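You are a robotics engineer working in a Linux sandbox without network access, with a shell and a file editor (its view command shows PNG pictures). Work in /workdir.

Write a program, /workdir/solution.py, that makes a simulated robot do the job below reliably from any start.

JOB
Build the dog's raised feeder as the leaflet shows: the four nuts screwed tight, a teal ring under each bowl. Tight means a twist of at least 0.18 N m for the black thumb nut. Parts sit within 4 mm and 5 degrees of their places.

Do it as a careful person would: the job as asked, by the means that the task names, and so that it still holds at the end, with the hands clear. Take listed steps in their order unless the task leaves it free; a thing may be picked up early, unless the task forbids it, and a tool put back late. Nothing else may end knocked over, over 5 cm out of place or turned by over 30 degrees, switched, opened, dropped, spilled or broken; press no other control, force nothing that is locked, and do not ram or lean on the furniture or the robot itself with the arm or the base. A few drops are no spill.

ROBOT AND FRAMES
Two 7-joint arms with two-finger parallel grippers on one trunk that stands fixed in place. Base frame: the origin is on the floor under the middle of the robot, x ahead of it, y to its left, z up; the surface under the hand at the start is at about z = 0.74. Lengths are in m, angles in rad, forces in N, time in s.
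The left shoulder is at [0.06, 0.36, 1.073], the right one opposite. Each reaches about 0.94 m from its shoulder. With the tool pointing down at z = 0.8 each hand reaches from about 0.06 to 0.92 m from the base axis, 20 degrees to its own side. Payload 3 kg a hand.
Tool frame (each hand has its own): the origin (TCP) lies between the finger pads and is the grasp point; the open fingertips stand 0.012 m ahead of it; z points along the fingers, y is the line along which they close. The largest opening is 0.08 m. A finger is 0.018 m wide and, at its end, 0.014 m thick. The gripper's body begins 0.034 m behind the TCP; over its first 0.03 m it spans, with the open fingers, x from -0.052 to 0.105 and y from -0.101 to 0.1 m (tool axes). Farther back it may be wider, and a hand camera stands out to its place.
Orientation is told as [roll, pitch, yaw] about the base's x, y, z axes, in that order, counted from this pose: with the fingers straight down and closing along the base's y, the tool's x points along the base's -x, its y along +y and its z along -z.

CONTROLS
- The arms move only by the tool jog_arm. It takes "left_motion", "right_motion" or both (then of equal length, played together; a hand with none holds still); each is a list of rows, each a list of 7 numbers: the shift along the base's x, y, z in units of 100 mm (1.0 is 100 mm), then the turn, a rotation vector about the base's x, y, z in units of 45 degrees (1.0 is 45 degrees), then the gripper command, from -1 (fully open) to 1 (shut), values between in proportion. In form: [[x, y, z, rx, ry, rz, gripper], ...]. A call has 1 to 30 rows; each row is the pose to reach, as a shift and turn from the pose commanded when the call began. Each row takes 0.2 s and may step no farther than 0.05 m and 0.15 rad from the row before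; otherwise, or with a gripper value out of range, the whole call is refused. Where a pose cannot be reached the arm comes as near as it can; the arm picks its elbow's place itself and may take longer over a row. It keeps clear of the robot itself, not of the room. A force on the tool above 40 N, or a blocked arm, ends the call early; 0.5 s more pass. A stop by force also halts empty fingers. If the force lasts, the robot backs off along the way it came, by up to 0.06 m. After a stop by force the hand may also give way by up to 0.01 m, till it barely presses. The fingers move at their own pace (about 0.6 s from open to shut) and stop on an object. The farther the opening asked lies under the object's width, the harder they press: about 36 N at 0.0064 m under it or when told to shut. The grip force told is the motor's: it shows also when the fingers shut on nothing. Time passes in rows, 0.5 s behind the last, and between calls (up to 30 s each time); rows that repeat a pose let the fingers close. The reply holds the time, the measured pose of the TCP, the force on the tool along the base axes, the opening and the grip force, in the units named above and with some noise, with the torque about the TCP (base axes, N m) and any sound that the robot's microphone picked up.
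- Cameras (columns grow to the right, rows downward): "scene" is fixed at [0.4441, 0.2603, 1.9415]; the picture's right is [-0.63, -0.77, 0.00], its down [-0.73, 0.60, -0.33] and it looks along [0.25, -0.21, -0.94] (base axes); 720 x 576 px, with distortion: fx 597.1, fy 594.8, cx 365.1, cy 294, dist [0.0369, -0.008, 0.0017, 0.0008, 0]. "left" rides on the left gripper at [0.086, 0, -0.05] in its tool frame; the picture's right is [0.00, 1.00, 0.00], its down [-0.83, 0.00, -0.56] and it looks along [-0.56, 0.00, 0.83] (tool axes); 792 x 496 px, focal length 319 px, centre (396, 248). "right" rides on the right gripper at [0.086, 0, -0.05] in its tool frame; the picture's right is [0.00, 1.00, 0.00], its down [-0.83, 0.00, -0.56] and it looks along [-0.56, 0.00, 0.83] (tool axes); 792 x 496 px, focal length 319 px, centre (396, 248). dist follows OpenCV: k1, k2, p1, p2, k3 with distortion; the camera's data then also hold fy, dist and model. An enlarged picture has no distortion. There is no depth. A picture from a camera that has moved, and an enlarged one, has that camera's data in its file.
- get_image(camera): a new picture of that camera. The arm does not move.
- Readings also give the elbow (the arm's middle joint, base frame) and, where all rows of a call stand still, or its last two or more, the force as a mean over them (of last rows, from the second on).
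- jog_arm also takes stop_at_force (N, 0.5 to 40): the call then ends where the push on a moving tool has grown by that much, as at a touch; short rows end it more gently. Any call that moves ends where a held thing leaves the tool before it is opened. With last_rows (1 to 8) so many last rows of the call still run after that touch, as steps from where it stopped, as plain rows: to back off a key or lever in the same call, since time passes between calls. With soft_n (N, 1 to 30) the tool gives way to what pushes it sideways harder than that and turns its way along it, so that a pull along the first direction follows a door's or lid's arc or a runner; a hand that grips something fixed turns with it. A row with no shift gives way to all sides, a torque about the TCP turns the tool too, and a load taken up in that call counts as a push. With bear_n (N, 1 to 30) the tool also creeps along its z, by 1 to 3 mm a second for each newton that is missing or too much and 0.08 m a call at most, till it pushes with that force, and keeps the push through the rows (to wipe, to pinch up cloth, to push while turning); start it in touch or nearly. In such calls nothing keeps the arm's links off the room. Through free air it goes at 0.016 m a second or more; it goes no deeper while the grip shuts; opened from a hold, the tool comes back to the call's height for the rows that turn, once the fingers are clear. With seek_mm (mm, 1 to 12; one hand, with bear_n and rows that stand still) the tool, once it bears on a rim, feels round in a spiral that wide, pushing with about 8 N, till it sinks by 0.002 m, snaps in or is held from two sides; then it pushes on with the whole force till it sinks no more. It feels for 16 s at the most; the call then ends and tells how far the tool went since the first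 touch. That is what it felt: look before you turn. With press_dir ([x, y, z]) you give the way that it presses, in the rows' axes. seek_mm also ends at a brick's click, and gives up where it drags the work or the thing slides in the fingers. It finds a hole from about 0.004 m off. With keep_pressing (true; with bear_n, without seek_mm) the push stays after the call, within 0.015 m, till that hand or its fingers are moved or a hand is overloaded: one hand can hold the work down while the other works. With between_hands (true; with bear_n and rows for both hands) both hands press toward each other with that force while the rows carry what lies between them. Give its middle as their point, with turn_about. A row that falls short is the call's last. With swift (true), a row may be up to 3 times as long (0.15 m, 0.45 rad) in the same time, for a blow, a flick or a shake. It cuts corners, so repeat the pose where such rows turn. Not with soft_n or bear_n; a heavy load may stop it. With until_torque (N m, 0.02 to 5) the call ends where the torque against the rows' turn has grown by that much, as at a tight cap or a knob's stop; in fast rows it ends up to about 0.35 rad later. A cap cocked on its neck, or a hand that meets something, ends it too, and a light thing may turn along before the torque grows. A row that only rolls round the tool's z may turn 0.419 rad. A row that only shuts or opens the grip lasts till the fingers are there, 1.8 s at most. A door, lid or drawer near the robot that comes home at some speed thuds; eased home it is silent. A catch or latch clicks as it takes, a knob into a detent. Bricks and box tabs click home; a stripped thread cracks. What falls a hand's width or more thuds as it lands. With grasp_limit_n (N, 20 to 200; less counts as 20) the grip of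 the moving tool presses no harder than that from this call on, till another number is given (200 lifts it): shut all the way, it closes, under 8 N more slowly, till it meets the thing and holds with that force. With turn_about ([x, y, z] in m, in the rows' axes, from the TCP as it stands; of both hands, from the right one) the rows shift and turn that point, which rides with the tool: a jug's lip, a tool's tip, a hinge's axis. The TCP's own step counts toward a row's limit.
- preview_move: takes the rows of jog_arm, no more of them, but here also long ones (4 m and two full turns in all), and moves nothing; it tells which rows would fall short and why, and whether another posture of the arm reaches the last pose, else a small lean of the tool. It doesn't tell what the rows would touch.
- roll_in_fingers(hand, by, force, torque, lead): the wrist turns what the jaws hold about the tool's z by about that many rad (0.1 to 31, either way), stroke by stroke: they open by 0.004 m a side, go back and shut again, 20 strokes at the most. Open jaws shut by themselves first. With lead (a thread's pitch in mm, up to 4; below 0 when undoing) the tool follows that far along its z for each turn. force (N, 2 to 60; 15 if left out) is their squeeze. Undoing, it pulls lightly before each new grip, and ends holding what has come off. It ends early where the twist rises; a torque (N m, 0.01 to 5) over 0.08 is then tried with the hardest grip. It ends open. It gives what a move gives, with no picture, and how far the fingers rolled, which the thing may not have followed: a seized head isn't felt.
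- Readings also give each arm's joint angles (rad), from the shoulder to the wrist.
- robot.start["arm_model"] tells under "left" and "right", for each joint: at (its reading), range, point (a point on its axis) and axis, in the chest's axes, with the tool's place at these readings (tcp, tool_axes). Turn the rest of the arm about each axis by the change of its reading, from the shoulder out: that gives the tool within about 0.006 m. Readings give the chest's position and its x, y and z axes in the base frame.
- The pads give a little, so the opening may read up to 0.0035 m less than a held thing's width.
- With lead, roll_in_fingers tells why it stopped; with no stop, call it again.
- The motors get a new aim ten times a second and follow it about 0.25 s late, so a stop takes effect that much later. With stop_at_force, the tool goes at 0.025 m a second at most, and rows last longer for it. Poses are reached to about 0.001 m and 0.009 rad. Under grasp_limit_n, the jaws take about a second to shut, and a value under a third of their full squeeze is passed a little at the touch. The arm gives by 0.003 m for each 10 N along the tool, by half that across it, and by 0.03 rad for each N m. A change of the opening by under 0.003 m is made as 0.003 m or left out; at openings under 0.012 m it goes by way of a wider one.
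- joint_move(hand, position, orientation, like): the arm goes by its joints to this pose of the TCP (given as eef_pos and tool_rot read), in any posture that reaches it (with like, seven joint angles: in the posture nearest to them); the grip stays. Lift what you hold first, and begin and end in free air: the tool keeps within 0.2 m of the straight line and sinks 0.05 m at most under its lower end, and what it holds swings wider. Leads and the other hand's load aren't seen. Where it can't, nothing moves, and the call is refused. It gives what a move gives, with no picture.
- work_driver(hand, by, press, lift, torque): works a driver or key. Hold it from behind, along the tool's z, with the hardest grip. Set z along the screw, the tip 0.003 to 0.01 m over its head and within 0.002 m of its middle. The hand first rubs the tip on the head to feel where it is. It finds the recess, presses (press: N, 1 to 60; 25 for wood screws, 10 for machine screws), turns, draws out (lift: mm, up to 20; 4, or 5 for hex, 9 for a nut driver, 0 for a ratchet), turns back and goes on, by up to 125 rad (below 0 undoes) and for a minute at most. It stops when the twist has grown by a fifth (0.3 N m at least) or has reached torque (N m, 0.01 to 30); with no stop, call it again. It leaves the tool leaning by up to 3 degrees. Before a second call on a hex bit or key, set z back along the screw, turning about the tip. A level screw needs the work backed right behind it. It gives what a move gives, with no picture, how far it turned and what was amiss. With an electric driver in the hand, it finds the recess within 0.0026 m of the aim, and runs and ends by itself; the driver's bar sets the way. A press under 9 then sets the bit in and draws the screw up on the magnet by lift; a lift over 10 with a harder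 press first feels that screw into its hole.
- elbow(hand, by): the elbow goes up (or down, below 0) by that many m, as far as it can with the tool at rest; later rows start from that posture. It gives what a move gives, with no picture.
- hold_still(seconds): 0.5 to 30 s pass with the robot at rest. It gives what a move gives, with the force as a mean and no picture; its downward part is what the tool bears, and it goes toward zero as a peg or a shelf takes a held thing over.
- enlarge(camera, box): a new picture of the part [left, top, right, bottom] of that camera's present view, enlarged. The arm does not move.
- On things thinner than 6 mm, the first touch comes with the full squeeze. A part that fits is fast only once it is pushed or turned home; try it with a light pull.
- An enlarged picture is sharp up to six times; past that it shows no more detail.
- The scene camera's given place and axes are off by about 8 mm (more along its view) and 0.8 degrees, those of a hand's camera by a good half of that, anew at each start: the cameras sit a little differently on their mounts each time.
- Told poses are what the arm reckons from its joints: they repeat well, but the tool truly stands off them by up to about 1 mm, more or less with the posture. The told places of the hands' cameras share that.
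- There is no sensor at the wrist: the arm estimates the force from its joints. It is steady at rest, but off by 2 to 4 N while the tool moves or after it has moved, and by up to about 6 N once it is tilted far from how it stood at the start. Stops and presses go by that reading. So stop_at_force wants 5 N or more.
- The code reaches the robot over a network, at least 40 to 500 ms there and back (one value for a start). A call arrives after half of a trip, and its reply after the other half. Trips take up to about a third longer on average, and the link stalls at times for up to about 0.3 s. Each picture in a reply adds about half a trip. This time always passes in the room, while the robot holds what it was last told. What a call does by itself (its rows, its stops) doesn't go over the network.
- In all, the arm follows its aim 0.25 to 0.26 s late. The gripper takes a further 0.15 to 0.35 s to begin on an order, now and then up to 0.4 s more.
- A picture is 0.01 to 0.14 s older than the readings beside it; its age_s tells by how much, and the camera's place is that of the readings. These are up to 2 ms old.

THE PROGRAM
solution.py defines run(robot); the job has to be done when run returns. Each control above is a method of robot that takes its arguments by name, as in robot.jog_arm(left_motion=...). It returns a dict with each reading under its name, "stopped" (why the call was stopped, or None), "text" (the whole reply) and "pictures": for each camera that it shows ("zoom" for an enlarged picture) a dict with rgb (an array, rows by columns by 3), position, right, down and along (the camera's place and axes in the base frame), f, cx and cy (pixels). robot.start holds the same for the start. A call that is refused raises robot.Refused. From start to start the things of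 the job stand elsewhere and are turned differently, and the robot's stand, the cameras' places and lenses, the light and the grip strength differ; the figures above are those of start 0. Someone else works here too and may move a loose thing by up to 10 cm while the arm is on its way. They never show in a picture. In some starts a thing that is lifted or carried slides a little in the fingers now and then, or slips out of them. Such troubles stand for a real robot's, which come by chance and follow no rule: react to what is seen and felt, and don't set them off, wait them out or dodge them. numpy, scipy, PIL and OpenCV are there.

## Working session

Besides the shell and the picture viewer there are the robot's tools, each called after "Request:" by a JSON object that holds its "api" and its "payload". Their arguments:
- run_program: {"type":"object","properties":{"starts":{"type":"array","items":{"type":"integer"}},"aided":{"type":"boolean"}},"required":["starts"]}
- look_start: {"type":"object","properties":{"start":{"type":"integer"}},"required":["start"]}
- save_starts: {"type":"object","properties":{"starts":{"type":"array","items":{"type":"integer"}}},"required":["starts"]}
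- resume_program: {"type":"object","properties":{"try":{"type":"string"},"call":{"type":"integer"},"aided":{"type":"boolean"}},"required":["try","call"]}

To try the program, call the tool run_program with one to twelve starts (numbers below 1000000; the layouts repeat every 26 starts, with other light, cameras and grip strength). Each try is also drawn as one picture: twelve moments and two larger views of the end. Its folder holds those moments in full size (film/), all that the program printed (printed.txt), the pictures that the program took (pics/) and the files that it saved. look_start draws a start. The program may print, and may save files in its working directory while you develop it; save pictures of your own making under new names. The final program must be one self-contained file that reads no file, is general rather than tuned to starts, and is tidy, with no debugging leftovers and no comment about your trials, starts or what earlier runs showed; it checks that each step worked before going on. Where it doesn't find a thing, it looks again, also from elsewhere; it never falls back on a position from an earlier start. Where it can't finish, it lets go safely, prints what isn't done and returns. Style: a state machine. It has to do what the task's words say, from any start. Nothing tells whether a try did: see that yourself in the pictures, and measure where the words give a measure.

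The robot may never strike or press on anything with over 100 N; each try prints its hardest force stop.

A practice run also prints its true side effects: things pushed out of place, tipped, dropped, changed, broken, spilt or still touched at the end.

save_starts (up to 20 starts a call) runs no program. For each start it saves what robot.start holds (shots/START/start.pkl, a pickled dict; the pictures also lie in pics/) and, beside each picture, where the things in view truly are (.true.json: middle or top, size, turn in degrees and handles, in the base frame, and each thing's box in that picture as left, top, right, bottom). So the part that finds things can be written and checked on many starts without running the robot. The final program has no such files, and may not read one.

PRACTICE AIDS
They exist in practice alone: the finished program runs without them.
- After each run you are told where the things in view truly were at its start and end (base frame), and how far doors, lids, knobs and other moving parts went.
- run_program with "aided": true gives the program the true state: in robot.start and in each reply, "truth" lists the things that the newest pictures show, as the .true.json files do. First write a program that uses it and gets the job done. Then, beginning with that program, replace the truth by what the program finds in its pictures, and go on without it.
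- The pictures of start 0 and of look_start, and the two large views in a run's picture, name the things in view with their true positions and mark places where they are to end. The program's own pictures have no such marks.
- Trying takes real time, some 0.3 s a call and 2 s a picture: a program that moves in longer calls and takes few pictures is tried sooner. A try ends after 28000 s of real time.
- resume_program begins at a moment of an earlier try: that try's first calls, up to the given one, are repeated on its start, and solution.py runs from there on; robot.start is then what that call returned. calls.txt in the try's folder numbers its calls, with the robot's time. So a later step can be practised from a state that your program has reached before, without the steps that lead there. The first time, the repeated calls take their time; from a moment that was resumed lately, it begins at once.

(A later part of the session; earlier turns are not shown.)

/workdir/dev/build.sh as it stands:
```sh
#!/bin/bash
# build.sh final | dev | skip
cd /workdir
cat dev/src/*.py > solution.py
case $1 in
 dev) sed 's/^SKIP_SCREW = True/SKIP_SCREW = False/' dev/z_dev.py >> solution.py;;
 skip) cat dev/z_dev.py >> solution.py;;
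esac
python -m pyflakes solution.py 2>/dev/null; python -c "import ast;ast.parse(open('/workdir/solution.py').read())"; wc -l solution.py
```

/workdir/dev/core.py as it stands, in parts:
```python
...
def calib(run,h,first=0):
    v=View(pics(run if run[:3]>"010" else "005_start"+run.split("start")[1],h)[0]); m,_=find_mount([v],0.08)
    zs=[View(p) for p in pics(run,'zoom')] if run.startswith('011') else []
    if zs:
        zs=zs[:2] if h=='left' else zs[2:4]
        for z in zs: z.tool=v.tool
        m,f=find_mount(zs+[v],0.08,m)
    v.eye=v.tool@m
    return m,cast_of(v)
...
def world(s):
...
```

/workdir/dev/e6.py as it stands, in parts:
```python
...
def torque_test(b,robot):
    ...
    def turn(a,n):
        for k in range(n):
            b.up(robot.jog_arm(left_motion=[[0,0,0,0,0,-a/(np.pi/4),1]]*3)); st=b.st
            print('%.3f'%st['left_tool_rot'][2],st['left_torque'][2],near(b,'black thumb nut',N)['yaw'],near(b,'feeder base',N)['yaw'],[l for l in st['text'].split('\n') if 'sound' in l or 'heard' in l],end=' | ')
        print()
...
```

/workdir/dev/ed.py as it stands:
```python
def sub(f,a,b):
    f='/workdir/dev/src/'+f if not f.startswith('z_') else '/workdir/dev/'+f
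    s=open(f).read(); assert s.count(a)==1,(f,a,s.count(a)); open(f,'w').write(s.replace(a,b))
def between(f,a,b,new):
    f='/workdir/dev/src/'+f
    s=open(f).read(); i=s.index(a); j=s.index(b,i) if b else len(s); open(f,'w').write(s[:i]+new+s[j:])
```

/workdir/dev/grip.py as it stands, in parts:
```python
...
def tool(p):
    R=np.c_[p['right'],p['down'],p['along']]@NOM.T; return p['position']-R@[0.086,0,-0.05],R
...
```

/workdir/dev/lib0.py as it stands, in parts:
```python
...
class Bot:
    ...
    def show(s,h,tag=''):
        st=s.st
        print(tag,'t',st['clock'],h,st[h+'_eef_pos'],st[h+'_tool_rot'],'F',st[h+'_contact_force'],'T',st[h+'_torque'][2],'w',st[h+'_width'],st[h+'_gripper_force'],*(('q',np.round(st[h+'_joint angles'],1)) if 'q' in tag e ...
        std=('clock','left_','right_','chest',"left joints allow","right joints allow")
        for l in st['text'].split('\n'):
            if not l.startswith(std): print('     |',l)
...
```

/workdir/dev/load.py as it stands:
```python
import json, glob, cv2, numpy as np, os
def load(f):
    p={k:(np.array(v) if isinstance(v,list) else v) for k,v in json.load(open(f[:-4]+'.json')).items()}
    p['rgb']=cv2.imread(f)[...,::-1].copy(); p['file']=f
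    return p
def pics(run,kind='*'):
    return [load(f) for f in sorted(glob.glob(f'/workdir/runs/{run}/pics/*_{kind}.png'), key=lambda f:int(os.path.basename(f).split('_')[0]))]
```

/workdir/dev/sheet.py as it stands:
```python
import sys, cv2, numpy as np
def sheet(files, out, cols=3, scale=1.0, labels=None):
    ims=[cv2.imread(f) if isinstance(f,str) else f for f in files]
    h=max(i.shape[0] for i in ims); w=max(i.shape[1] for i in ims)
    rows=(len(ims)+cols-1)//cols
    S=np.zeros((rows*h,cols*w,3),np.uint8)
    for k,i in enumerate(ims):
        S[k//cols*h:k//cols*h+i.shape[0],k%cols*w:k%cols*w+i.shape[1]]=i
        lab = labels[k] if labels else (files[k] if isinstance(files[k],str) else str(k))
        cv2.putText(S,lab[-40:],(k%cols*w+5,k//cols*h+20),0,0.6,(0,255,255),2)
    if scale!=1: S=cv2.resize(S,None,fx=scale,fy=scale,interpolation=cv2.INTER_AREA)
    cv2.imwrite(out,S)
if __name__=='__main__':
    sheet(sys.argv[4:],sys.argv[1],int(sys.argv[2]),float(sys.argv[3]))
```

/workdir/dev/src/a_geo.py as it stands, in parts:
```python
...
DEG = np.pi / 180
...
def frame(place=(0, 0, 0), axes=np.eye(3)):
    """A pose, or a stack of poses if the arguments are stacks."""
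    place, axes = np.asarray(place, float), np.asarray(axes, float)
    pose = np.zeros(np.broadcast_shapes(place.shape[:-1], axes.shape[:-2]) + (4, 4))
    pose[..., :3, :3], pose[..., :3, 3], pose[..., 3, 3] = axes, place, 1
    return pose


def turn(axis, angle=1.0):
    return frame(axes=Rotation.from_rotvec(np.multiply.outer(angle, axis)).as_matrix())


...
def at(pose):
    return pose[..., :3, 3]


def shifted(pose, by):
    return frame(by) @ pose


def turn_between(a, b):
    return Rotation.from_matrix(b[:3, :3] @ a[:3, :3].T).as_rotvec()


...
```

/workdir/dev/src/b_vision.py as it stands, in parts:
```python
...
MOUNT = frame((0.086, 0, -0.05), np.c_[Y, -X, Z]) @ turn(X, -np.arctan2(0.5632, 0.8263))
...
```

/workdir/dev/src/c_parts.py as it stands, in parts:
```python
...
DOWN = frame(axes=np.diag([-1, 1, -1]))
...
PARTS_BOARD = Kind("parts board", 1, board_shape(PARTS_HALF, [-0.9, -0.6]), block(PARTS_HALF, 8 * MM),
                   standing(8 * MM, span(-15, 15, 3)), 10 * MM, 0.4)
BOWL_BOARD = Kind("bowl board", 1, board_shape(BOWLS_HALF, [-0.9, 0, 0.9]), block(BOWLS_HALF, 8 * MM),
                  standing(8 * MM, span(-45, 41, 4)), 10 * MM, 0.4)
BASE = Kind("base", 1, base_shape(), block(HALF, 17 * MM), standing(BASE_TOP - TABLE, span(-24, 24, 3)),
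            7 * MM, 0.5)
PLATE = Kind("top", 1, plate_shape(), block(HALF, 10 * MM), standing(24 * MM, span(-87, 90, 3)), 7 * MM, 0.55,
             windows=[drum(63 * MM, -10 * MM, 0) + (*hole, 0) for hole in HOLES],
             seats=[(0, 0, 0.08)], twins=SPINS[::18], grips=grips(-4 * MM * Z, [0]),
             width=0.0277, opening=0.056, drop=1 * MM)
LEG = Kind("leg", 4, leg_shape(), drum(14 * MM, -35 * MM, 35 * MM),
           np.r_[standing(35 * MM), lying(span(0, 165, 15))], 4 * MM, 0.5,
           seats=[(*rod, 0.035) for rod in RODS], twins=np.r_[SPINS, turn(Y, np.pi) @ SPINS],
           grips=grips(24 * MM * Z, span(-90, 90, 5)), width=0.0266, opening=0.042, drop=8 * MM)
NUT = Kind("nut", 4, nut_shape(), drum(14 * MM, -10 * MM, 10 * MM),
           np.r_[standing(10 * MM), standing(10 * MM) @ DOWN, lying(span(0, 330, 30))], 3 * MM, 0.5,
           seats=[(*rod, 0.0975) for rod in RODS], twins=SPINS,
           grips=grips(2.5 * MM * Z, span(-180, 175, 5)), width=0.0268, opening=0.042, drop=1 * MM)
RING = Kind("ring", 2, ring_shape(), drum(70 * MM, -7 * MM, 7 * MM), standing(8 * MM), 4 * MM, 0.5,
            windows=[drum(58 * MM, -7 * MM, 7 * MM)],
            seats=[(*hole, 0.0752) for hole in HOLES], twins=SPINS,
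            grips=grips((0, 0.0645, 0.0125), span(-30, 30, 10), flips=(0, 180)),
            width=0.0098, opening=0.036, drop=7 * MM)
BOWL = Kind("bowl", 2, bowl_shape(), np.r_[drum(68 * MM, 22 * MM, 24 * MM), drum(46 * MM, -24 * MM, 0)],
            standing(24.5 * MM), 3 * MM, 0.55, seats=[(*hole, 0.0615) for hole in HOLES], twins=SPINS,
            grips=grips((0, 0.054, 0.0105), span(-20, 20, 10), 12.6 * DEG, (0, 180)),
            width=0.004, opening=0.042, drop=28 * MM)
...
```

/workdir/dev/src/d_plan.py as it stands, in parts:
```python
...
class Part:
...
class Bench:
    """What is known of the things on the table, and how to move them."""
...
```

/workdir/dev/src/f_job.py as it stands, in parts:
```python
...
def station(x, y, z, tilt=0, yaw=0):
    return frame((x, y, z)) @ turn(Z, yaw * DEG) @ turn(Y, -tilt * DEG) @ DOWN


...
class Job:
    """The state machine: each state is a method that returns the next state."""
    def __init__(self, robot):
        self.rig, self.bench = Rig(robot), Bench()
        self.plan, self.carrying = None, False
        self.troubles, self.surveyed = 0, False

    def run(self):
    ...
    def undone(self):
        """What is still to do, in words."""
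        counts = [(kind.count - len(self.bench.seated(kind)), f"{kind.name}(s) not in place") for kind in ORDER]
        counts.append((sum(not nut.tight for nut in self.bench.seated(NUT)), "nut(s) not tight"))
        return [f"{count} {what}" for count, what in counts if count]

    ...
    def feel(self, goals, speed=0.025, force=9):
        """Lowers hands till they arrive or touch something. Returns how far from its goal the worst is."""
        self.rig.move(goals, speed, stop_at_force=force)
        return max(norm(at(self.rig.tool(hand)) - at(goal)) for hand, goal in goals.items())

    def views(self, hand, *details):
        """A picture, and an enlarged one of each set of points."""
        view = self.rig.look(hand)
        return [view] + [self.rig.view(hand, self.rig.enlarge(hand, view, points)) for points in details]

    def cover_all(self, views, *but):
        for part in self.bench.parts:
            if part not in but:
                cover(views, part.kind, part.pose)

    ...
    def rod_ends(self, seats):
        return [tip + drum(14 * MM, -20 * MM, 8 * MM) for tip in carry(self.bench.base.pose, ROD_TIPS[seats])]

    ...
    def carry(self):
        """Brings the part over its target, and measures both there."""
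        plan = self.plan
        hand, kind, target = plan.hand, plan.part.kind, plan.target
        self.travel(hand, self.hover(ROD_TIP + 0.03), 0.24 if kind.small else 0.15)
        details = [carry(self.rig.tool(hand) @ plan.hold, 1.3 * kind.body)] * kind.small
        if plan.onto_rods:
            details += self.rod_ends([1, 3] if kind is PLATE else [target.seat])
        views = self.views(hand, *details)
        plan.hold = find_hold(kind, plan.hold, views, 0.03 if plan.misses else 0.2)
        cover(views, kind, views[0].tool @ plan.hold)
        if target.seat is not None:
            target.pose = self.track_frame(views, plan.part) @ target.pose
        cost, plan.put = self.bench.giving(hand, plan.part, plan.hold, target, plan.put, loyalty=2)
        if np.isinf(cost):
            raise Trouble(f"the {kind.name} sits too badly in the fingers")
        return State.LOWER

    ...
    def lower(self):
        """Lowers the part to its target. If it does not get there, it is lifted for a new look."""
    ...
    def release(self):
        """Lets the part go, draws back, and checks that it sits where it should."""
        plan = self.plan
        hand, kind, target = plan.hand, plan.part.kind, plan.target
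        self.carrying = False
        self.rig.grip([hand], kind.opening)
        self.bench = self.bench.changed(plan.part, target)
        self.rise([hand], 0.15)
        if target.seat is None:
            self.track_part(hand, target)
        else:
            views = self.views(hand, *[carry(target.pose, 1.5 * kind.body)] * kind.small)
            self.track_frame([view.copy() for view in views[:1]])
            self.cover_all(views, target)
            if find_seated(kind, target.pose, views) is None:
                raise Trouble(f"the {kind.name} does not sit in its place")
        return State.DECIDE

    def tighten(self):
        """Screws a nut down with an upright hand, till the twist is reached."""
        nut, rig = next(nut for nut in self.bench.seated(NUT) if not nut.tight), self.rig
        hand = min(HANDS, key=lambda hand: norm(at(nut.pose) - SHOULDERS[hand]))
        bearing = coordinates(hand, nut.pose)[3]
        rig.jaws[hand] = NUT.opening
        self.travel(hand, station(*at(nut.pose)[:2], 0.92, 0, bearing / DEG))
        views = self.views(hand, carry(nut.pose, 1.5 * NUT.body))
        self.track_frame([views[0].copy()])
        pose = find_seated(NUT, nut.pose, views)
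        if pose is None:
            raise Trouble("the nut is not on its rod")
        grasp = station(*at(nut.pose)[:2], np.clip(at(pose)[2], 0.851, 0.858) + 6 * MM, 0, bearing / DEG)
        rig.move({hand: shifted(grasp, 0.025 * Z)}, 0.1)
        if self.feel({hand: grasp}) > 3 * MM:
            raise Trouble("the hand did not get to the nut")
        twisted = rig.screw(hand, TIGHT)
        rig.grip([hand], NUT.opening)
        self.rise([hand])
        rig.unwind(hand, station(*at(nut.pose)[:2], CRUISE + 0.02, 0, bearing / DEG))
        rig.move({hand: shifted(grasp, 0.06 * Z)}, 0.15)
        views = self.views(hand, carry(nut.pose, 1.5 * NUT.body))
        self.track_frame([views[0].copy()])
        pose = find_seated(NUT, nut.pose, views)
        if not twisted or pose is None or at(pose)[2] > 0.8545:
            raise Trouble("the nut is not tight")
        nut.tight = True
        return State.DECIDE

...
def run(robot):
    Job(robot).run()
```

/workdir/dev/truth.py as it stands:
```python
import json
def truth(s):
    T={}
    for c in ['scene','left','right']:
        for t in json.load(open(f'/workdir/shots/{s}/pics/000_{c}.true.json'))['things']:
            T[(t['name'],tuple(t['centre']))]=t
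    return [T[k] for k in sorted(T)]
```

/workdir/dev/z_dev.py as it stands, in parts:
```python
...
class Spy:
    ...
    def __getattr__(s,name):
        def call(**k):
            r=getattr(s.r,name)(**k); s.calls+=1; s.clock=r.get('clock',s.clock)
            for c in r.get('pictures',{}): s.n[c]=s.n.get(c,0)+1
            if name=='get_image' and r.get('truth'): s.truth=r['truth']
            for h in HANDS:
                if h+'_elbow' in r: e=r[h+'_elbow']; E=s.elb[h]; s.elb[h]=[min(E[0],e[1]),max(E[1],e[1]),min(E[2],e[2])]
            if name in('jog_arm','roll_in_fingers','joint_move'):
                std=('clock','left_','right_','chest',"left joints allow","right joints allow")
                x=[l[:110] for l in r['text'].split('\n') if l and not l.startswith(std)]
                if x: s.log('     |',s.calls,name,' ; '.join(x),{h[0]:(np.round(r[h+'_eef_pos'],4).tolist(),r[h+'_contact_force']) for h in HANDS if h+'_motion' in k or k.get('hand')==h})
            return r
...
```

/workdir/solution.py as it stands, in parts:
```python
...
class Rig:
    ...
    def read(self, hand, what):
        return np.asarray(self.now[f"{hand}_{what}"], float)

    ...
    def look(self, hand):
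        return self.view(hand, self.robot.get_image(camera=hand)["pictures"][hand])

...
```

Request:
{"api": "run_program", "payload": {"starts": [81,83,84,86,89,90,92,98], "aided": true}}

```text
start 81: the program crashed; ended at 53 s after 21 calls; force stops 0; side effects: none; picture: runs/015_start81/film.png
truly, at the start (base frame, m): feeder base middle [0.765, 0.135, 0.8], turned -90.0 degrees; feeder top middle [0.763, 0.533, 0.767], turned 0.0 degrees; white leg middle [0.903, 0.4, 0.783], turned 180.0 degrees; white leg middle [0.72, 0.405, 0.783], turned 114.0 degrees; white leg middle [0.94, 0.341, 0.783], turned -26.0 degrees; white leg middle [0.768, 0.365, 0.783], turned -180.0 degrees; teal ring middle [0.665, -0.181, 0.755], turned -79.0 degrees; small steel bowl middle [0.876, -0.154, 0.772], turned -8.0 degrees; teal ring middle [0.643, -0.393, 0.754], turned 129.0 degrees; small steel bowl middle [0.827, -0.311, 0.772], turned 90.0 degrees; black thumb nut middle [0.934, 0.221, 0.75], turned -61.0 degrees; black thumb nut middle [0.576, 0.258, 0.75], turned 10.0 degrees; black thumb nut middle [0.631, 0.306, 0.75], turned 71.0 degrees; black thumb nut middle [0.568, 0.31, 0.75], turned -16.0 degrees; grey bowl board middle [0.749, -0.232, 0.744], turned -90.0 degrees
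truly, at the end (base frame, m): feeder base middle [0.765, 0.135, 0.8], turned -90.0 degrees; feeder top middle [0.763, 0.533, 0.767], turned 0.0 degrees; white leg middle [0.903, 0.4, 0.783], turned 180.0 degrees; white leg middle [0.72, 0.405, 0.783], turned 114.0 degrees; white leg middle [0.94, 0.341, 0.783], turned -26.0 degrees; white leg middle [0.768, 0.365, 0.783], turned -180.0 degrees; teal ring middle [0.665, -0.181, 0.755], turned -79.0 degrees; small steel bowl middle [0.876, -0.154, 0.772], turned -8.0 degrees; teal ring middle [0.643, -0.393, 0.754], turned 129.0 degrees; small steel bowl middle [0.827, -0.311, 0.772], turned 90.0 degrees; black thumb nut middle [0.934, 0.221, 0.75], turned -61.0 degrees; black thumb nut middle [0.576, 0.258, 0.75], turned 10.0 degrees; black thumb nut middle [0.631, 0.306, 0.75], turned 71.0 degrees; black thumb nut middle [0.568, 0.31, 0.75], turned -16.0 degrees; grey parts board middle [0.763, 0.485, 0.751], turned 0.0 degrees; raised feeder leaflet middle [1.081, 0.153, 0.873], turned -92.0 degrees
Traceback (most recent call last):
  File "solution.py", line 1577, in run
    SPY=Spy(robot); job=Job(SPY); job.run()
                                  ~~~~~~~^^
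  File "solution.py", line 1230, in run
    state = getattr(self, state.name.lower())()
  File "solution.py", line 1565, in g
    try: return f(job)
                ~^^^^^
  File "solution.py", line 1379, in fetch
    moved = self.track_part(hand, plan.part)
  File "solution.py", line 1281, in track_part
    views = self.views(hand, *[carry(old, 1.5 * kind.body)] * kind.small)
                              ~~~~~~~~~~~~~~~~~~~~~~~~~~~~~~^~~~~~~~~~~~
TypeError: can't multiply sequence by non-int of type 'numpy.bool'

start 83: the program crashed; ended at 50 s after 21 calls; force stops 0; side effects: none; picture: runs/015_start83/film.png
truly, at the start (base frame, m): feeder base middle [0.765, 0.135, 0.8], turned -90.0 degrees; feeder top middle [0.763, 0.533, 0.767], turned 0.0 degrees; white leg middle [0.903, 0.4, 0.783], turned 180.0 degrees; white leg middle [0.768, 0.399, 0.783], turned 119.0 degrees; white leg middle [0.951, 0.229, 0.775], turned -3.0 degrees; white leg middle [0.583, 0.16, 0.775], turned 99.0 degrees; teal ring middle [0.667, -0.147, 0.755], turned 90.0 degrees; small steel bowl middle [0.845, -0.161, 0.772], turned 61.0 degrees; teal ring middle [0.613, -0.376, 0.753], turned 152.0 degrees; small steel bowl middle [0.84, -0.376, 0.772], turned 109.0 degrees; black thumb nut middle [0.55, 0.434, 0.75], turned -22.0 degrees; black thumb nut middle [0.598, 0.31, 0.75], turned -56.0 degrees; black thumb nut middle [0.634, 0.16, 0.75], turned -170.0 degrees; black thumb nut middle [0.568, 0.358, 0.751], turned -174.0 degrees; grey parts board middle [0.763, 0.485, 0.751], turned 0.0 degrees; grey bowl board middle [0.745, -0.225, 0.744], turned -90.0 degrees
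truly, at the end (base frame, m): feeder base middle [0.765, 0.135, 0.8], turned -90.0 degrees; feeder top middle [0.763, 0.533, 0.767], turned 0.0 degrees; white leg middle [0.903, 0.4, 0.783], turned 180.0 degrees; white leg middle [0.768, 0.399, 0.783], turned 119.0 degrees; white leg middle [0.951, 0.229, 0.775], turned -3.0 degrees; white leg middle [0.583, 0.16, 0.775], turned 99.0 degrees; teal ring middle [0.667, -0.147, 0.755], turned 90.0 degrees; small steel bowl middle [0.845, -0.161, 0.772], turned 61.0 degrees; teal ring middle [0.613, -0.376, 0.753], turned 152.0 degrees; small steel bowl middle [0.84, -0.376, 0.772], turned 109.0 degrees; black thumb nut middle [0.55, 0.434, 0.75], turned -22.0 degrees; black thumb nut middle [0.598, 0.31, 0.75], turned -56.0 degrees; black thumb nut middle [0.634, 0.16, 0.75], turned -170.0 degrees; black thumb nut middle [0.568, 0.358, 0.751], turned -174.0 degrees; grey parts board middle [0.763, 0.485, 0.751], turned 0.0 degrees
Traceback (most recent call last):
  File "solution.py", line 1577, in run
    SPY=Spy(robot); job=Job(SPY); job.run()
                                  ~~~~~~~^^
  File "solution.py", line 1230, in run
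    state = getattr(self, state.name.lower())()
  File "solution.py", line 1565, in g
    try: return f(job)
                ~^^^^^
  File "solution.py", line 1379, in fetch
    moved = self.track_part(hand, plan.part)
  File "solution.py", line 1281, in track_part
    views = self.views(hand, *[carry(old, 1.5 * kind.body)] * kind.small)
                              ~~~~~~~~~~~~~~~~~~~~~~~~~~~~~~^~~~~~~~~~~~
TypeError: can't multiply sequence by non-int of type 'numpy.bool'

start 84: the program crashed; ended at 58 s after 21 calls; force stops 0; side effects: none; picture: runs/015_start84/film.png
truly, at the start (base frame, m): feeder base middle [0.765, 0.085, 0.8], turned -90.0 degrees; feeder top middle [0.762, 0.495, 0.767], turned -1.0 degrees; white leg middle [0.901, 0.361, 0.783], turned 179.0 degrees; white leg middle [0.626, 0.368, 0.783], turned -175.0 degrees; white leg middle [0.587, 0.256, 0.775], turned -164.0 degrees; white leg middle [0.61, 0.112, 0.775], turned -49.0 degrees; teal ring middle [0.667, -0.197, 0.755], turned 90.0 degrees; small steel bowl middle [0.823, -0.197, 0.772], turned 90.0 degrees; teal ring middle [0.611, -0.403, 0.753], turned 118.0 degrees; small steel bowl middle [0.889, -0.375, 0.772], turned -149.0 degrees; black thumb nut middle [0.929, 0.22, 0.75], turned -8.0 degrees; black thumb nut middle [0.604, 0.2, 0.75], turned 136.0 degrees; black thumb nut middle [0.628, 0.017, 0.75], turned -124.0 degrees; black thumb nut middle [0.582, 0.306, 0.758], turned -180.0 degrees; grey bowl board middle [0.745, -0.275, 0.744], turned -90.0 degrees; grey parts board middle [0.761, 0.447, 0.751], turned -1.0 degrees
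truly, at the end (base frame, m): feeder base middle [0.765, 0.085, 0.8], turned -90.0 degrees; feeder top middle [0.762, 0.495, 0.767], turned -1.0 degrees; white leg middle [0.901, 0.361, 0.783], turned 179.0 degrees; white leg middle [0.626, 0.368, 0.783], turned -175.0 degrees; white leg middle [0.587, 0.256, 0.775], turned -164.0 degrees; white leg middle [0.61, 0.112, 0.775], turned -49.0 degrees; teal ring middle [0.667, -0.197, 0.755], turned 90.0 degrees; small steel bowl middle [0.823, -0.197, 0.772], turned 90.0 degrees; teal ring middle [0.611, -0.403, 0.753], turned 118.0 degrees; small steel bowl middle [0.889, -0.375, 0.772], turned -149.0 degrees; black thumb nut middle [0.929, 0.22, 0.75], turned -8.0 degrees; black thumb nut middle [0.604, 0.2, 0.75], turned 136.0 degrees; black thumb nut middle [0.628, 0.017, 0.75], turned -124.0 degrees; black thumb nut middle [0.582, 0.306, 0.758], turned -180.0 degrees; grey bowl board middle [0.745, -0.275, 0.744], turned -90.0 degrees
Traceback (most recent call last):
  File "solution.py", line 1577, in run
    SPY=Spy(robot); job=Job(SPY); job.run()
                                  ~~~~~~~^^
  File "solution.py", line 1230, in run
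    state = getattr(self, state.name.lower())()
  File "solution.py", line 1565, in g
    try: return f(job)
                ~^^^^^
  File "solution.py", line 1379, in fetch
    moved = self.track_part(hand, plan.part)
  File "solution.py", line 1281, in track_part
    views = self.views(hand, *[carry(old, 1.5 * kind.body)] * kind.small)
                              ~~~~~~~~~~~~~~~~~~~~~~~~~~~~~~^~~~~~~~~~~~
TypeError: can't multiply sequence by non-int of type 'numpy.bool'

start 86: the program crashed; ended at 54 s after 21 calls; force stops 0; side effects: none; picture: runs/015_start86/film.png
truly, at the start (base frame, m): feeder base middle [0.765, 0.085, 0.8], turned -90.0 degrees; feeder top middle [0.763, 0.483, 0.767], turned 0.0 degrees; white leg middle [0.903, 0.35, 0.783], turned 180.0 degrees; white leg middle [0.858, 0.315, 0.783], turned 180.0 degrees; white leg middle [0.705, 0.355, 0.783], turned 34.0 degrees; white leg middle [0.81, 0.351, 0.783], turned 112.0 degrees; teal ring middle [0.667, -0.197, 0.755], turned 90.0 degrees; small steel bowl middle [0.823, -0.197, 0.772], turned 90.0 degrees; teal ring middle [0.637, -0.409, 0.755], turned -120.0 degrees; small steel bowl middle [0.883, -0.395, 0.772], turned -48.0 degrees; black thumb nut middle [0.928, 0.245, 0.75], turned -68.0 degrees; black thumb nut middle [0.634, 0.074, 0.75], turned 103.0 degrees; black thumb nut middle [0.59, 0.161, 0.75], turned -161.0 degrees; black thumb nut middle [0.607, 0.246, 0.75], turned 159.0 degrees; grey bowl board middle [0.745, -0.275, 0.744], turned -90.0 degrees
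truly, at the end (base frame, m): feeder base middle [0.765, 0.085, 0.8], turned -90.0 degrees; feeder top middle [0.763, 0.483, 0.767], turned 0.0 degrees; white leg middle [0.903, 0.35, 0.783], turned 180.0 degrees; white leg middle [0.858, 0.315, 0.783], turned 180.0 degrees; white leg middle [0.705, 0.355, 0.783], turned 34.0 degrees; white leg middle [0.81, 0.351, 0.783], turned 112.0 degrees; teal ring middle [0.667, -0.197, 0.755], turned 90.0 degrees; small steel bowl middle [0.823, -0.197, 0.772], turned 90.0 degrees; teal ring middle [0.637, -0.409, 0.755], turned -120.0 degrees; small steel bowl middle [0.883, -0.395, 0.772], turned -48.0 degrees; black thumb nut middle [0.928, 0.245, 0.75], turned -68.0 degrees; black thumb nut middle [0.634, 0.074, 0.75], turned 103.0 degrees; black thumb nut middle [0.59, 0.161, 0.75], turned -161.0 degrees; black thumb nut middle [0.607, 0.246, 0.75], turned 159.0 degrees; grey bowl board middle [0.745, -0.275, 0.744], turned -90.0 degrees; grey parts board middle [0.763, 0.435, 0.751], turned 0.0 degrees
Traceback (most recent call last):
  File "solution.py", line 1577, in run
    SPY=Spy(robot); job=Job(SPY); job.run()
                                  ~~~~~~~^^
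  File "solution.py", line 1230, in run
    state = getattr(self, state.name.lower())()
  File "solution.py", line 1565, in g
    try: return f(job)
                ~^^^^^
  File "solution.py", line 1379, in fetch
    moved = self.track_part(hand, plan.part)
  File "solution.py", line 1281, in track_part
    views = self.views(hand, *[carry(old, 1.5 * kind.body)] * kind.small)
                              ~~~~~~~~~~~~~~~~~~~~~~~~~~~~~~^~~~~~~~~~~~
TypeError: can't multiply sequence by non-int of type 'numpy.bool'

start 89: the program crashed; ended at 50 s after 21 calls; force stops 0; side effects: none; picture: runs/015_start89/film.png
truly, at the start (base frame, m): feeder base middle [0.765, 0.085, 0.8], turned -90.0 degrees; feeder top middle [0.763, 0.483, 0.767], turned 0.0 degrees; white leg middle [0.903, 0.35, 0.783], turned 180.0 degrees; white leg middle [0.858, 0.315, 0.783], turned 180.0 degrees; white leg middle [0.948, 0.188, 0.775], turned -61.0 degrees; white leg middle [0.799, 0.345, 0.783], turned 173.0 degrees; teal ring middle [0.667, -0.197, 0.755], turned 90.0 degrees; small steel bowl middle [0.843, -0.18, 0.772], turned 88.0 degrees; teal ring middle [0.634, -0.414, 0.754], turned -64.0 degrees; small steel bowl middle [0.857, -0.408, 0.772], turned 154.0 degrees; black thumb nut middle [0.552, 0.3, 0.753], turned 93.0 degrees; black thumb nut middle [0.615, 0.202, 0.75], turned -92.0 degrees; black thumb nut middle [0.586, 0.251, 0.75], turned -91.0 degrees; black thumb nut middle [0.62, 0.071, 0.75], turned -5.0 degrees; grey bowl board middle [0.745, -0.275, 0.744], turned -90.0 degrees; grey parts board middle [0.763, 0.435, 0.751], turned 0.0 degrees
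truly, at the end (base frame, m): feeder base middle [0.765, 0.085, 0.8], turned -90.0 degrees; feeder top middle [0.763, 0.483, 0.767], turned 0.0 degrees; white leg middle [0.903, 0.35, 0.783], turned 180.0 degrees; white leg middle [0.858, 0.315, 0.783], turned 180.0 degrees; white leg middle [0.948, 0.188, 0.775], turned -61.0 degrees; white leg middle [0.799, 0.345, 0.783], turned 173.0 degrees; teal ring middle [0.667, -0.197, 0.755], turned 90.0 degrees; small steel bowl middle [0.843, -0.18, 0.772], turned 88.0 degrees; teal ring middle [0.634, -0.414, 0.754], turned -64.0 degrees; small steel bowl middle [0.857, -0.408, 0.772], turned 154.0 degrees; black thumb nut middle [0.552, 0.3, 0.753], turned 93.0 degrees; black thumb nut middle [0.615, 0.202, 0.75], turned -92.0 degrees; black thumb nut middle [0.586, 0.251, 0.75], turned -91.0 degrees; black thumb nut middle [0.62, 0.071, 0.75], turned -5.0 degrees; grey bowl board middle [0.745, -0.275, 0.744], turned -90.0 degrees; grey parts board middle [0.763, 0.435, 0.751], turned 0.0 degrees
Traceback (most recent call last):
  File "solution.py", line 1577, in run
    SPY=Spy(robot); job=Job(SPY); job.run()
                                  ~~~~~~~^^
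  File "solution.py", line 1230, in run
    state = getattr(self, state.name.lower())()
  File "solution.py", line 1565, in g
    try: return f(job)
                ~^^^^^
  File "solution.py", line 1379, in fetch
    moved = self.track_part(hand, plan.part)
  File "solution.py", line 1281, in track_part
    views = self.views(hand, *[carry(old, 1.5 * kind.body)] * kind.small)
                              ~~~~~~~~~~~~~~~~~~~~~~~~~~~~~~^~~~~~~~~~~~
TypeError: can't multiply sequence by non-int of type 'numpy.bool'

start 90: the program crashed; ended at 49 s after 21 calls; force stops 0; side effects: none; picture: runs/015_start90/film.png
truly, at the start (base frame, m): feeder base middle [0.765, 0.185, 0.8], turned -90.0 degrees; feeder top middle [0.763, 0.583, 0.767], turned 0.0 degrees; white leg middle [0.881, 0.452, 0.783], turned 59.0 degrees; white leg middle [0.722, 0.457, 0.783], turned -68.0 degrees; white leg middle [0.589, 0.437, 0.783], turned 139.0 degrees; white leg middle [0.622, 0.333, 0.775], turned 46.0 degrees; teal ring middle [0.667, -0.097, 0.755], turned 90.0 degrees; small steel bowl middle [0.823, -0.097, 0.772], turned 90.0 degrees; teal ring middle [0.621, -0.305, 0.754], turned -46.0 degrees; small steel bowl middle [0.819, -0.312, 0.772], turned -88.0 degrees; black thumb nut middle [0.591, 0.27, 0.75], turned -159.0 degrees; black thumb nut middle [0.941, 0.289, 0.75], turned 68.0 degrees; black thumb nut middle [0.591, 0.178, 0.75], turned 174.0 degrees; black thumb nut middle [0.609, 0.116, 0.75], turned 93.0 degrees; grey bowl board middle [0.745, -0.175, 0.744], turned -90.0 degrees
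truly, at the end (base frame, m): feeder base middle [0.765, 0.185, 0.8], turned -90.0 degrees; feeder top middle [0.763, 0.583, 0.767], turned 0.0 degrees; white leg middle [0.881, 0.452, 0.783], turned 59.0 degrees; white leg middle [0.722, 0.457, 0.783], turned -68.0 degrees; white leg middle [0.589, 0.437, 0.783], turned 139.0 degrees; white leg middle [0.622, 0.333, 0.775], turned 46.0 degrees; teal ring middle [0.667, -0.097, 0.755], turned 90.0 degrees; small steel bowl middle [0.823, -0.097, 0.772], turned 90.0 degrees; teal ring middle [0.621, -0.305, 0.754], turned -46.0 degrees; small steel bowl middle [0.819, -0.312, 0.772], turned -88.0 degrees; black thumb nut middle [0.591, 0.27, 0.75], turned -159.0 degrees; black thumb nut middle [0.941, 0.289, 0.75], turned 68.0 degrees; black thumb nut middle [0.591, 0.178, 0.75], turned 174.0 degrees; black thumb nut middle [0.609, 0.116, 0.75], turned 93.0 degrees; grey bowl board middle [0.745, -0.175, 0.744], turned -90.0 degrees
Traceback (most recent call last):
  File "solution.py", line 1577, in run
    SPY=Spy(robot); job=Job(SPY); job.run()
                                  ~~~~~~~^^
  File "solution.py", line 1230, in run
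    state = getattr(self, state.name.lower())()
  File "solution.py", line 1565, in g
    try: return f(job)
                ~^^^^^
  File "solution.py", line 1379, in fetch
    moved = self.track_part(hand, plan.part)
  File "solution.py", line 1281, in track_part
    views = self.views(hand, *[carry(old, 1.5 * kind.body)] * kind.small)
                              ~~~~~~~~~~~~~~~~~~~~~~~~~~~~~~^~~~~~~~~~~~
TypeError: can't multiply sequence by non-int of type 'numpy.bool'

start 92: the program crashed; ended at 54 s after 21 calls; force stops 0; side effects: none; picture: runs/015_start92/film.png
truly, at the start (base frame, m): feeder base middle [0.815, 0.085, 0.8], turned -90.0 degrees; feeder top middle [0.813, 0.483, 0.767], turned 0.0 degrees; white leg middle [0.953, 0.35, 0.783], turned 180.0 degrees; white leg middle [0.818, 0.356, 0.783], turned -173.0 degrees; white leg middle [0.863, 0.35, 0.783], turned 180.0 degrees; white leg middle [0.628, 0.079, 0.775], turned -28.0 degrees; teal ring middle [0.669, -0.21, 0.755], turned 28.0 degrees; small steel bowl middle [0.873, -0.197, 0.772], turned 90.0 degrees; teal ring middle [0.698, -0.415, 0.755], turned -174.0 degrees; small steel bowl middle [0.896, -0.442, 0.771], turned 9.0 degrees; black thumb nut middle [0.751, 0.359, 0.758], turned -143.0 degrees; black thumb nut middle [0.607, 0.317, 0.75], turned 76.0 degrees; black thumb nut middle [0.693, 0.35, 0.758], turned 180.0 degrees; black thumb nut middle [0.659, 0.163, 0.75], turned -41.0 degrees; grey bowl board middle [0.795, -0.275, 0.744], turned -90.0 degrees
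truly, at the end (base frame, m): feeder base middle [0.815, 0.085, 0.8], turned -90.0 degrees; feeder top middle [0.813, 0.483, 0.767], turned 0.0 degrees; white leg middle [0.953, 0.35, 0.783], turned 180.0 degrees; white leg middle [0.818, 0.356, 0.783], turned -173.0 degrees; white leg middle [0.863, 0.35, 0.783], turned 180.0 degrees; white leg middle [0.628, 0.079, 0.775], turned -28.0 degrees; teal ring middle [0.669, -0.21, 0.755], turned 28.0 degrees; small steel bowl middle [0.873, -0.197, 0.772], turned 90.0 degrees; teal ring middle [0.698, -0.415, 0.755], turned -174.0 degrees; small steel bowl middle [0.896, -0.442, 0.771], turned 9.0 degrees; black thumb nut middle [0.751, 0.359, 0.758], turned -143.0 degrees; black thumb nut middle [0.607, 0.317, 0.75], turned 76.0 degrees; black thumb nut middle [0.693, 0.35, 0.758], turned 180.0 degrees; black thumb nut middle [0.659, 0.163, 0.75], turned -41.0 degrees; grey parts board middle [0.813, 0.435, 0.751], turned 0.0 degrees
Traceback (most recent call last):
  File "solution.py", line 1577, in run
    SPY=Spy(robot); job=Job(SPY); job.run()
                                  ~~~~~~~^^
  File "solution.py", line 1230, in run
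    state = getattr(self, state.name.lower())()
  File "solution.py", line 1565, in g
    try: return f(job)
                ~^^^^^
  File "solution.py", line 1379, in fetch
    moved = self.track_part(hand, plan.part)
  File "solution.py", line 1281, in track_part
    views = self.views(hand, *[carry(old, 1.5 * kind.body)] * kind.small)
                              ~~~~~~~~~~~~~~~~~~~~~~~~~~~~~~^~~~~~~~~~~~
TypeError: can't multiply sequence by non-int of type 'numpy.bool'

start 98: the program crashed; ended at 54 s after 21 calls; force stops 0; side effects: none; picture: runs/015_start98/film.png
truly, at the start (base frame, m): feeder base middle [0.765, 0.185, 0.8], turned -90.0 degrees; feeder top middle [0.76, 0.587, 0.767], turned 0.0 degrees; white leg middle [0.901, 0.455, 0.783], turned -180.0 degrees; white leg middle [0.944, 0.308, 0.775], turned 164.0 degrees; white leg middle [0.549, 0.355, 0.753], turned 171.0 degrees; white leg middle [0.6, 0.326, 0.775], turned -28.0 degrees; teal ring middle [0.667, -0.097, 0.755], turned 90.0 degrees; small steel bowl middle [0.823, -0.136, 0.772], turned 86.0 degrees; teal ring middle [0.667, -0.253, 0.755], turned 90.0 degrees; small steel bowl middle [0.858, -0.341, 0.771], turned -66.0 degrees; black thumb nut middle [0.926, 0.256, 0.75], turned 85.0 degrees; black thumb nut middle [0.669, 0.468, 0.758], turned -3.0 degrees; black thumb nut middle [0.605, 0.24, 0.75], turned 86.0 degrees; black thumb nut middle [0.593, 0.443, 0.758], turned 12.0 degrees; grey bowl board middle [0.745, -0.175, 0.744], turned -90.0 degrees; grey parts board middle [0.76, 0.539, 0.751], turned 0.0 degrees
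truly, at the end (base frame, m): feeder base middle [0.765, 0.185, 0.8], turned -90.0 degrees; feeder top middle [0.76, 0.587, 0.767], turned 0.0 degrees; white leg middle [0.901, 0.455, 0.783], turned -180.0 degrees; white leg middle [0.944, 0.308, 0.775], turned 164.0 degrees; teal ring middle [0.667, -0.097, 0.755], turned 90.0 degrees; small steel bowl middle [0.823, -0.136, 0.772], turned 86.0 degrees; teal ring middle [0.667, -0.253, 0.755], turned 90.0 degrees; small steel bowl middle [0.858, -0.341, 0.771], turned -66.0 degrees; black thumb nut middle [0.926, 0.256, 0.75], turned 85.0 degrees; black thumb nut middle [0.669, 0.468, 0.758], turned -3.0 degrees; black thumb nut middle [0.605, 0.24, 0.75], turned 86.0 degrees; grey parts board middle [0.76, 0.539, 0.751], turned 0.0 degrees; grey bowl board middle [0.745, -0.175, 0.744], turned -90.0 degrees
Traceback (most recent call last):
  File "solution.py", line 1577, in run
    SPY=Spy(robot); job=Job(SPY); job.run()
                                  ~~~~~~~^^
  File "solution.py", line 1230, in run
    state = getattr(self, state.name.lower())()
  File "solution.py", line 1565, in g
    try: return f(job)
                ~^^^^^
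  File "solution.py", line 1379, in fetch
    moved = self.track_part(hand, plan.part)
  File "solution.py", line 1281, in track_part
    views = self.views(hand, *[carry(old, 1.5 * kind.body)] * kind.small)
                              ~~~~~~~~~~~~~~~~~~~~~~~~~~~~~~^~~~~~~~~~~~
TypeError: can't multiply sequence by non-int of type 'numpy.bool'
```

```bash
cd /workdir/dev; python - <<'EOF'
from ed import *
between('f_job.py','    def views(self','    def cover_all','''    def views(self, hand, part, details=()):
        """A picture, and enlarged ones of the part if it is small and of each further set of points."""
        view = self.rig.look(hand)
        details = [carry(part.pose, 1.5 * part.kind.body), *details] if part.kind.small else details
        return [view] + [self.rig.view(hand, self.rig.enlarge(hand, view, points)) for points in details]

''')
sub('f_job.py',"self.views(hand, *[carry(old, 1.5 * kind.body)] * kind.small)","self.views(hand, part)")
between('f_job.py',"        details = [carry(self.rig.tool(hand) @ plan.hold","        plan.hold = find_hold","""        rods = self.rod_ends([1, 3] if kind is PLATE else [target.seat]) if plan.onto_rods else []
        views = self.views(hand, Part(kind, self.rig.tool(hand) @ plan.hold), rods)
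""")
sub('f_job.py',"self.views(hand, *[carry(target.pose, 1.5 * kind.body)] * kind.small)","self.views(hand, target)")
s=open('src/f_job.py').read().replace("self.views(hand, carry(nut.pose, 1.5 * NUT.body))","self.views(hand, nut)"); open('src/f_job.py','w').write(s)
EOF
cat > fake.py <<'EOF'
# a kinematic stand-in: exercises the state machine's branches with the real pictures' plumbing but stubbed fits
import sys,glob,random
src=''.join(open(f).read() for f in sorted(glob.glob('/workdir/dev/src/*.py')))
exec(src)
import core
seed=int(sys.argv[1]); P_BAD=float(sys.argv[2]) if len(sys.argv)>2 else 0.0; rnd=random.Random(seed)
K={k.name:k for k in (BASE,PLATE,LEG,NUT,RING,BOWL,PARTS_BOARD,BOWL_BOARD)}
W=[Part(K[p.kind.name],p.pose) for p in core.world(seed)]
bad=lambda k=1:rnd.random()<P_BAD*k
class R:
    class Refused(Exception): pass
    def __init__(s):
        s.T={'left':station(.49,.18,1.03),'right':station(.65,-.22,1.05)}; s.w=dict(left=.08,right=.08); s.start=s.reply(); s.n=0
    def reply(s,stopped=None,**pics):
        r=dict(stopped=stopped,text=stopped or '',pictures=pics)
        for h,T in s.T.items():
            r[h+'_eef_pos']=at(T).tolist(); r[h+'_tool_rot']=Rotation.from_matrix((T@DOWN)[:3,:3]).as_euler('xyz').tolist(); r[h+'_width']=s.w[h]
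            r[h+'_joint angles']=[0]*7; r[h+'_contact_force']=[0,0,0]; r[h+'_torque']=[0,0,0]; r[h+'_gripper_force']=0
        return r
    def pic(s,h):
        E=s.T[h]@MOUNT; return dict(rgb=np.random.randint(0,255,(124,198,3),np.uint8),position=at(E),right=E[:3,0],down=E[:3,1],along=E[:3,2],f=80,cx=99,cy=62)
    def get_image(s,camera): return s.reply(**{camera:s.pic(camera)})
    def enlarge(s,camera,box): assert all(type(b) is int for b in box); return s.reply(zoom=s.pic(camera))
    def hold_still(s,seconds): return s.reply()
    def jog_arm(s,left_motion=None,right_motion=None,**o):
        s.n+=1; stop=None; cut=1
        if 'stop_at_force' in o and bad(3): stop,cut='the force on the tool changed by as much as was asked',0.3
        elif JOB.carrying and bad(.3): stop,cut='the held thing left the tool',0.5; s.w[JOB.plan.hand]=0.0
        elif bad(.1): stop,cut='force',0.5
        elif bad(.05): raise s.Refused('no')
        for h,m in (('left',left_motion),('right',right_motion)):
            if m is None: continue
            assert 1<=len(m)<=30 and all(type(v) is float for r in m for v in r); m=np.array(m); prev=np.eye(4)
            for r in m:
                p=frame(r[:3]*.1)@turn(r[3:6]*45*DEG); assert norm(at(p)-at(prev))<=.05 and norm(turn_between(prev,p))<=.15 and abs(r[6])<=1,(r,); prev=p
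            r=m[-1]; s.T[h]=frame(at(s.T[h])+cut*r[:3]*.1)@turn(cut*r[3:6]*45*DEG)@frame(axes=s.T[h][:3,:3])
            if 'seek_mm' in o and not bad(5): s.T[h]=shifted(s.T[h],-0.011*Z)
            ask=(1-r[6])*.04
            if ask>0: s.w[h]=ask
            elif s.w[h]>0.03: s.w[h]=0.0 if bad() else JOB.plan.part.kind.width if JOB.plan else 0.007
        return s.reply(stop)
    def roll_in_fingers(s,hand,**o): return s.reply(rnd.choice([None,None,'the twist at the wrist rose to the torque asked for']+['other']*bad(3)))
    def joint_move(s,hand,position,orientation,like):
        if bad(3): raise s.Refused('no way')
        s.T[hand]=frame(position,Rotation.from_euler('xyz',orientation).as_matrix())@DOWN; return s.reply()
def stub(name,result):
    f=globals()[name]
    def g(*a,**k):
        if rnd.random()<0.15: f(*a,**k)
        return result(*a,**k)
    globals()[name]=g
_fit=fit
stub('find_mount',lambda v,w,m=None:(MOUNT,0.2 if bad(5) else 0.9))
stub('fit',lambda shape,pose,*a:(pose,0.1 if bad(.1) else 0.9))
stub('settle',lambda kind,pose,*a,**k:(pose,0.1 if bad() else 0.9))
stub('find_hold',lambda kind,hold,*a:hold)
stub('find_seated',lambda kind,seat,v:None if bad() else shifted(seat,-0.007*Z*(kind is NUT)))
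recognise=lambda known,views:Bench(list(known.parts or W),known.spoiled)
for st in State:
    def w(f,n):
        def g(j): SEQ.append(n); return f(j)
        return g
    setattr(Job,st.name.lower(),w(getattr(Job,st.name.lower()),st.name[:3]))
SEQ=[]; r=R(); JOB=Job(r); JOB.run(); print(seed,'calls',r.n,'troubles',JOB.troubles,JOB.undone(),{k:SEQ.count(k) for k in dict.fromkeys(SEQ)})
EOF
export OMP_NUM_THREADS=1 OPENBLAS_NUM_THREADS=1; (time python fake.py 0 2>&1 | tail -8) & (python fake.py 13 0.04 2>&1 | tail -22); wait
```

```text
0 calls 263 troubles 0 [] {'CAL': 1, 'SUR': 2, 'DEC': 22, 'FET': 15, 'CAR': 15, 'LOW': 15, 'REL': 15, 'DRA': 1, 'TIG': 4, 'FIN': 1}
release: the leg does not sit in its place
fetch: the held thing left the tool
carry: no
tighten: the hand did not get to the nut
fetch: the hand did not get to the nut
fetch: force
carry: no
tighten: the hand did not get to the nut
tighten: the nut is not tight
fetch: force
fetch: the ring is not where it was
lower: force
13 calls 401 troubles 12 [] {'CAL': 1, 'SUR': 14, 'DEC': 31, 'FET': 21, 'CAR': 17, 'LOW': 15, 'REL': 13, 'REC': 12, 'DRA': 1, 'TIG': 7, 'FIN': 1}
real	0m21.137s
user	0m19.155s
sys	0m0.111s
```

```bash
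cd /workdir/dev; ./build.sh dev
```

```text
1577 solution.py
```

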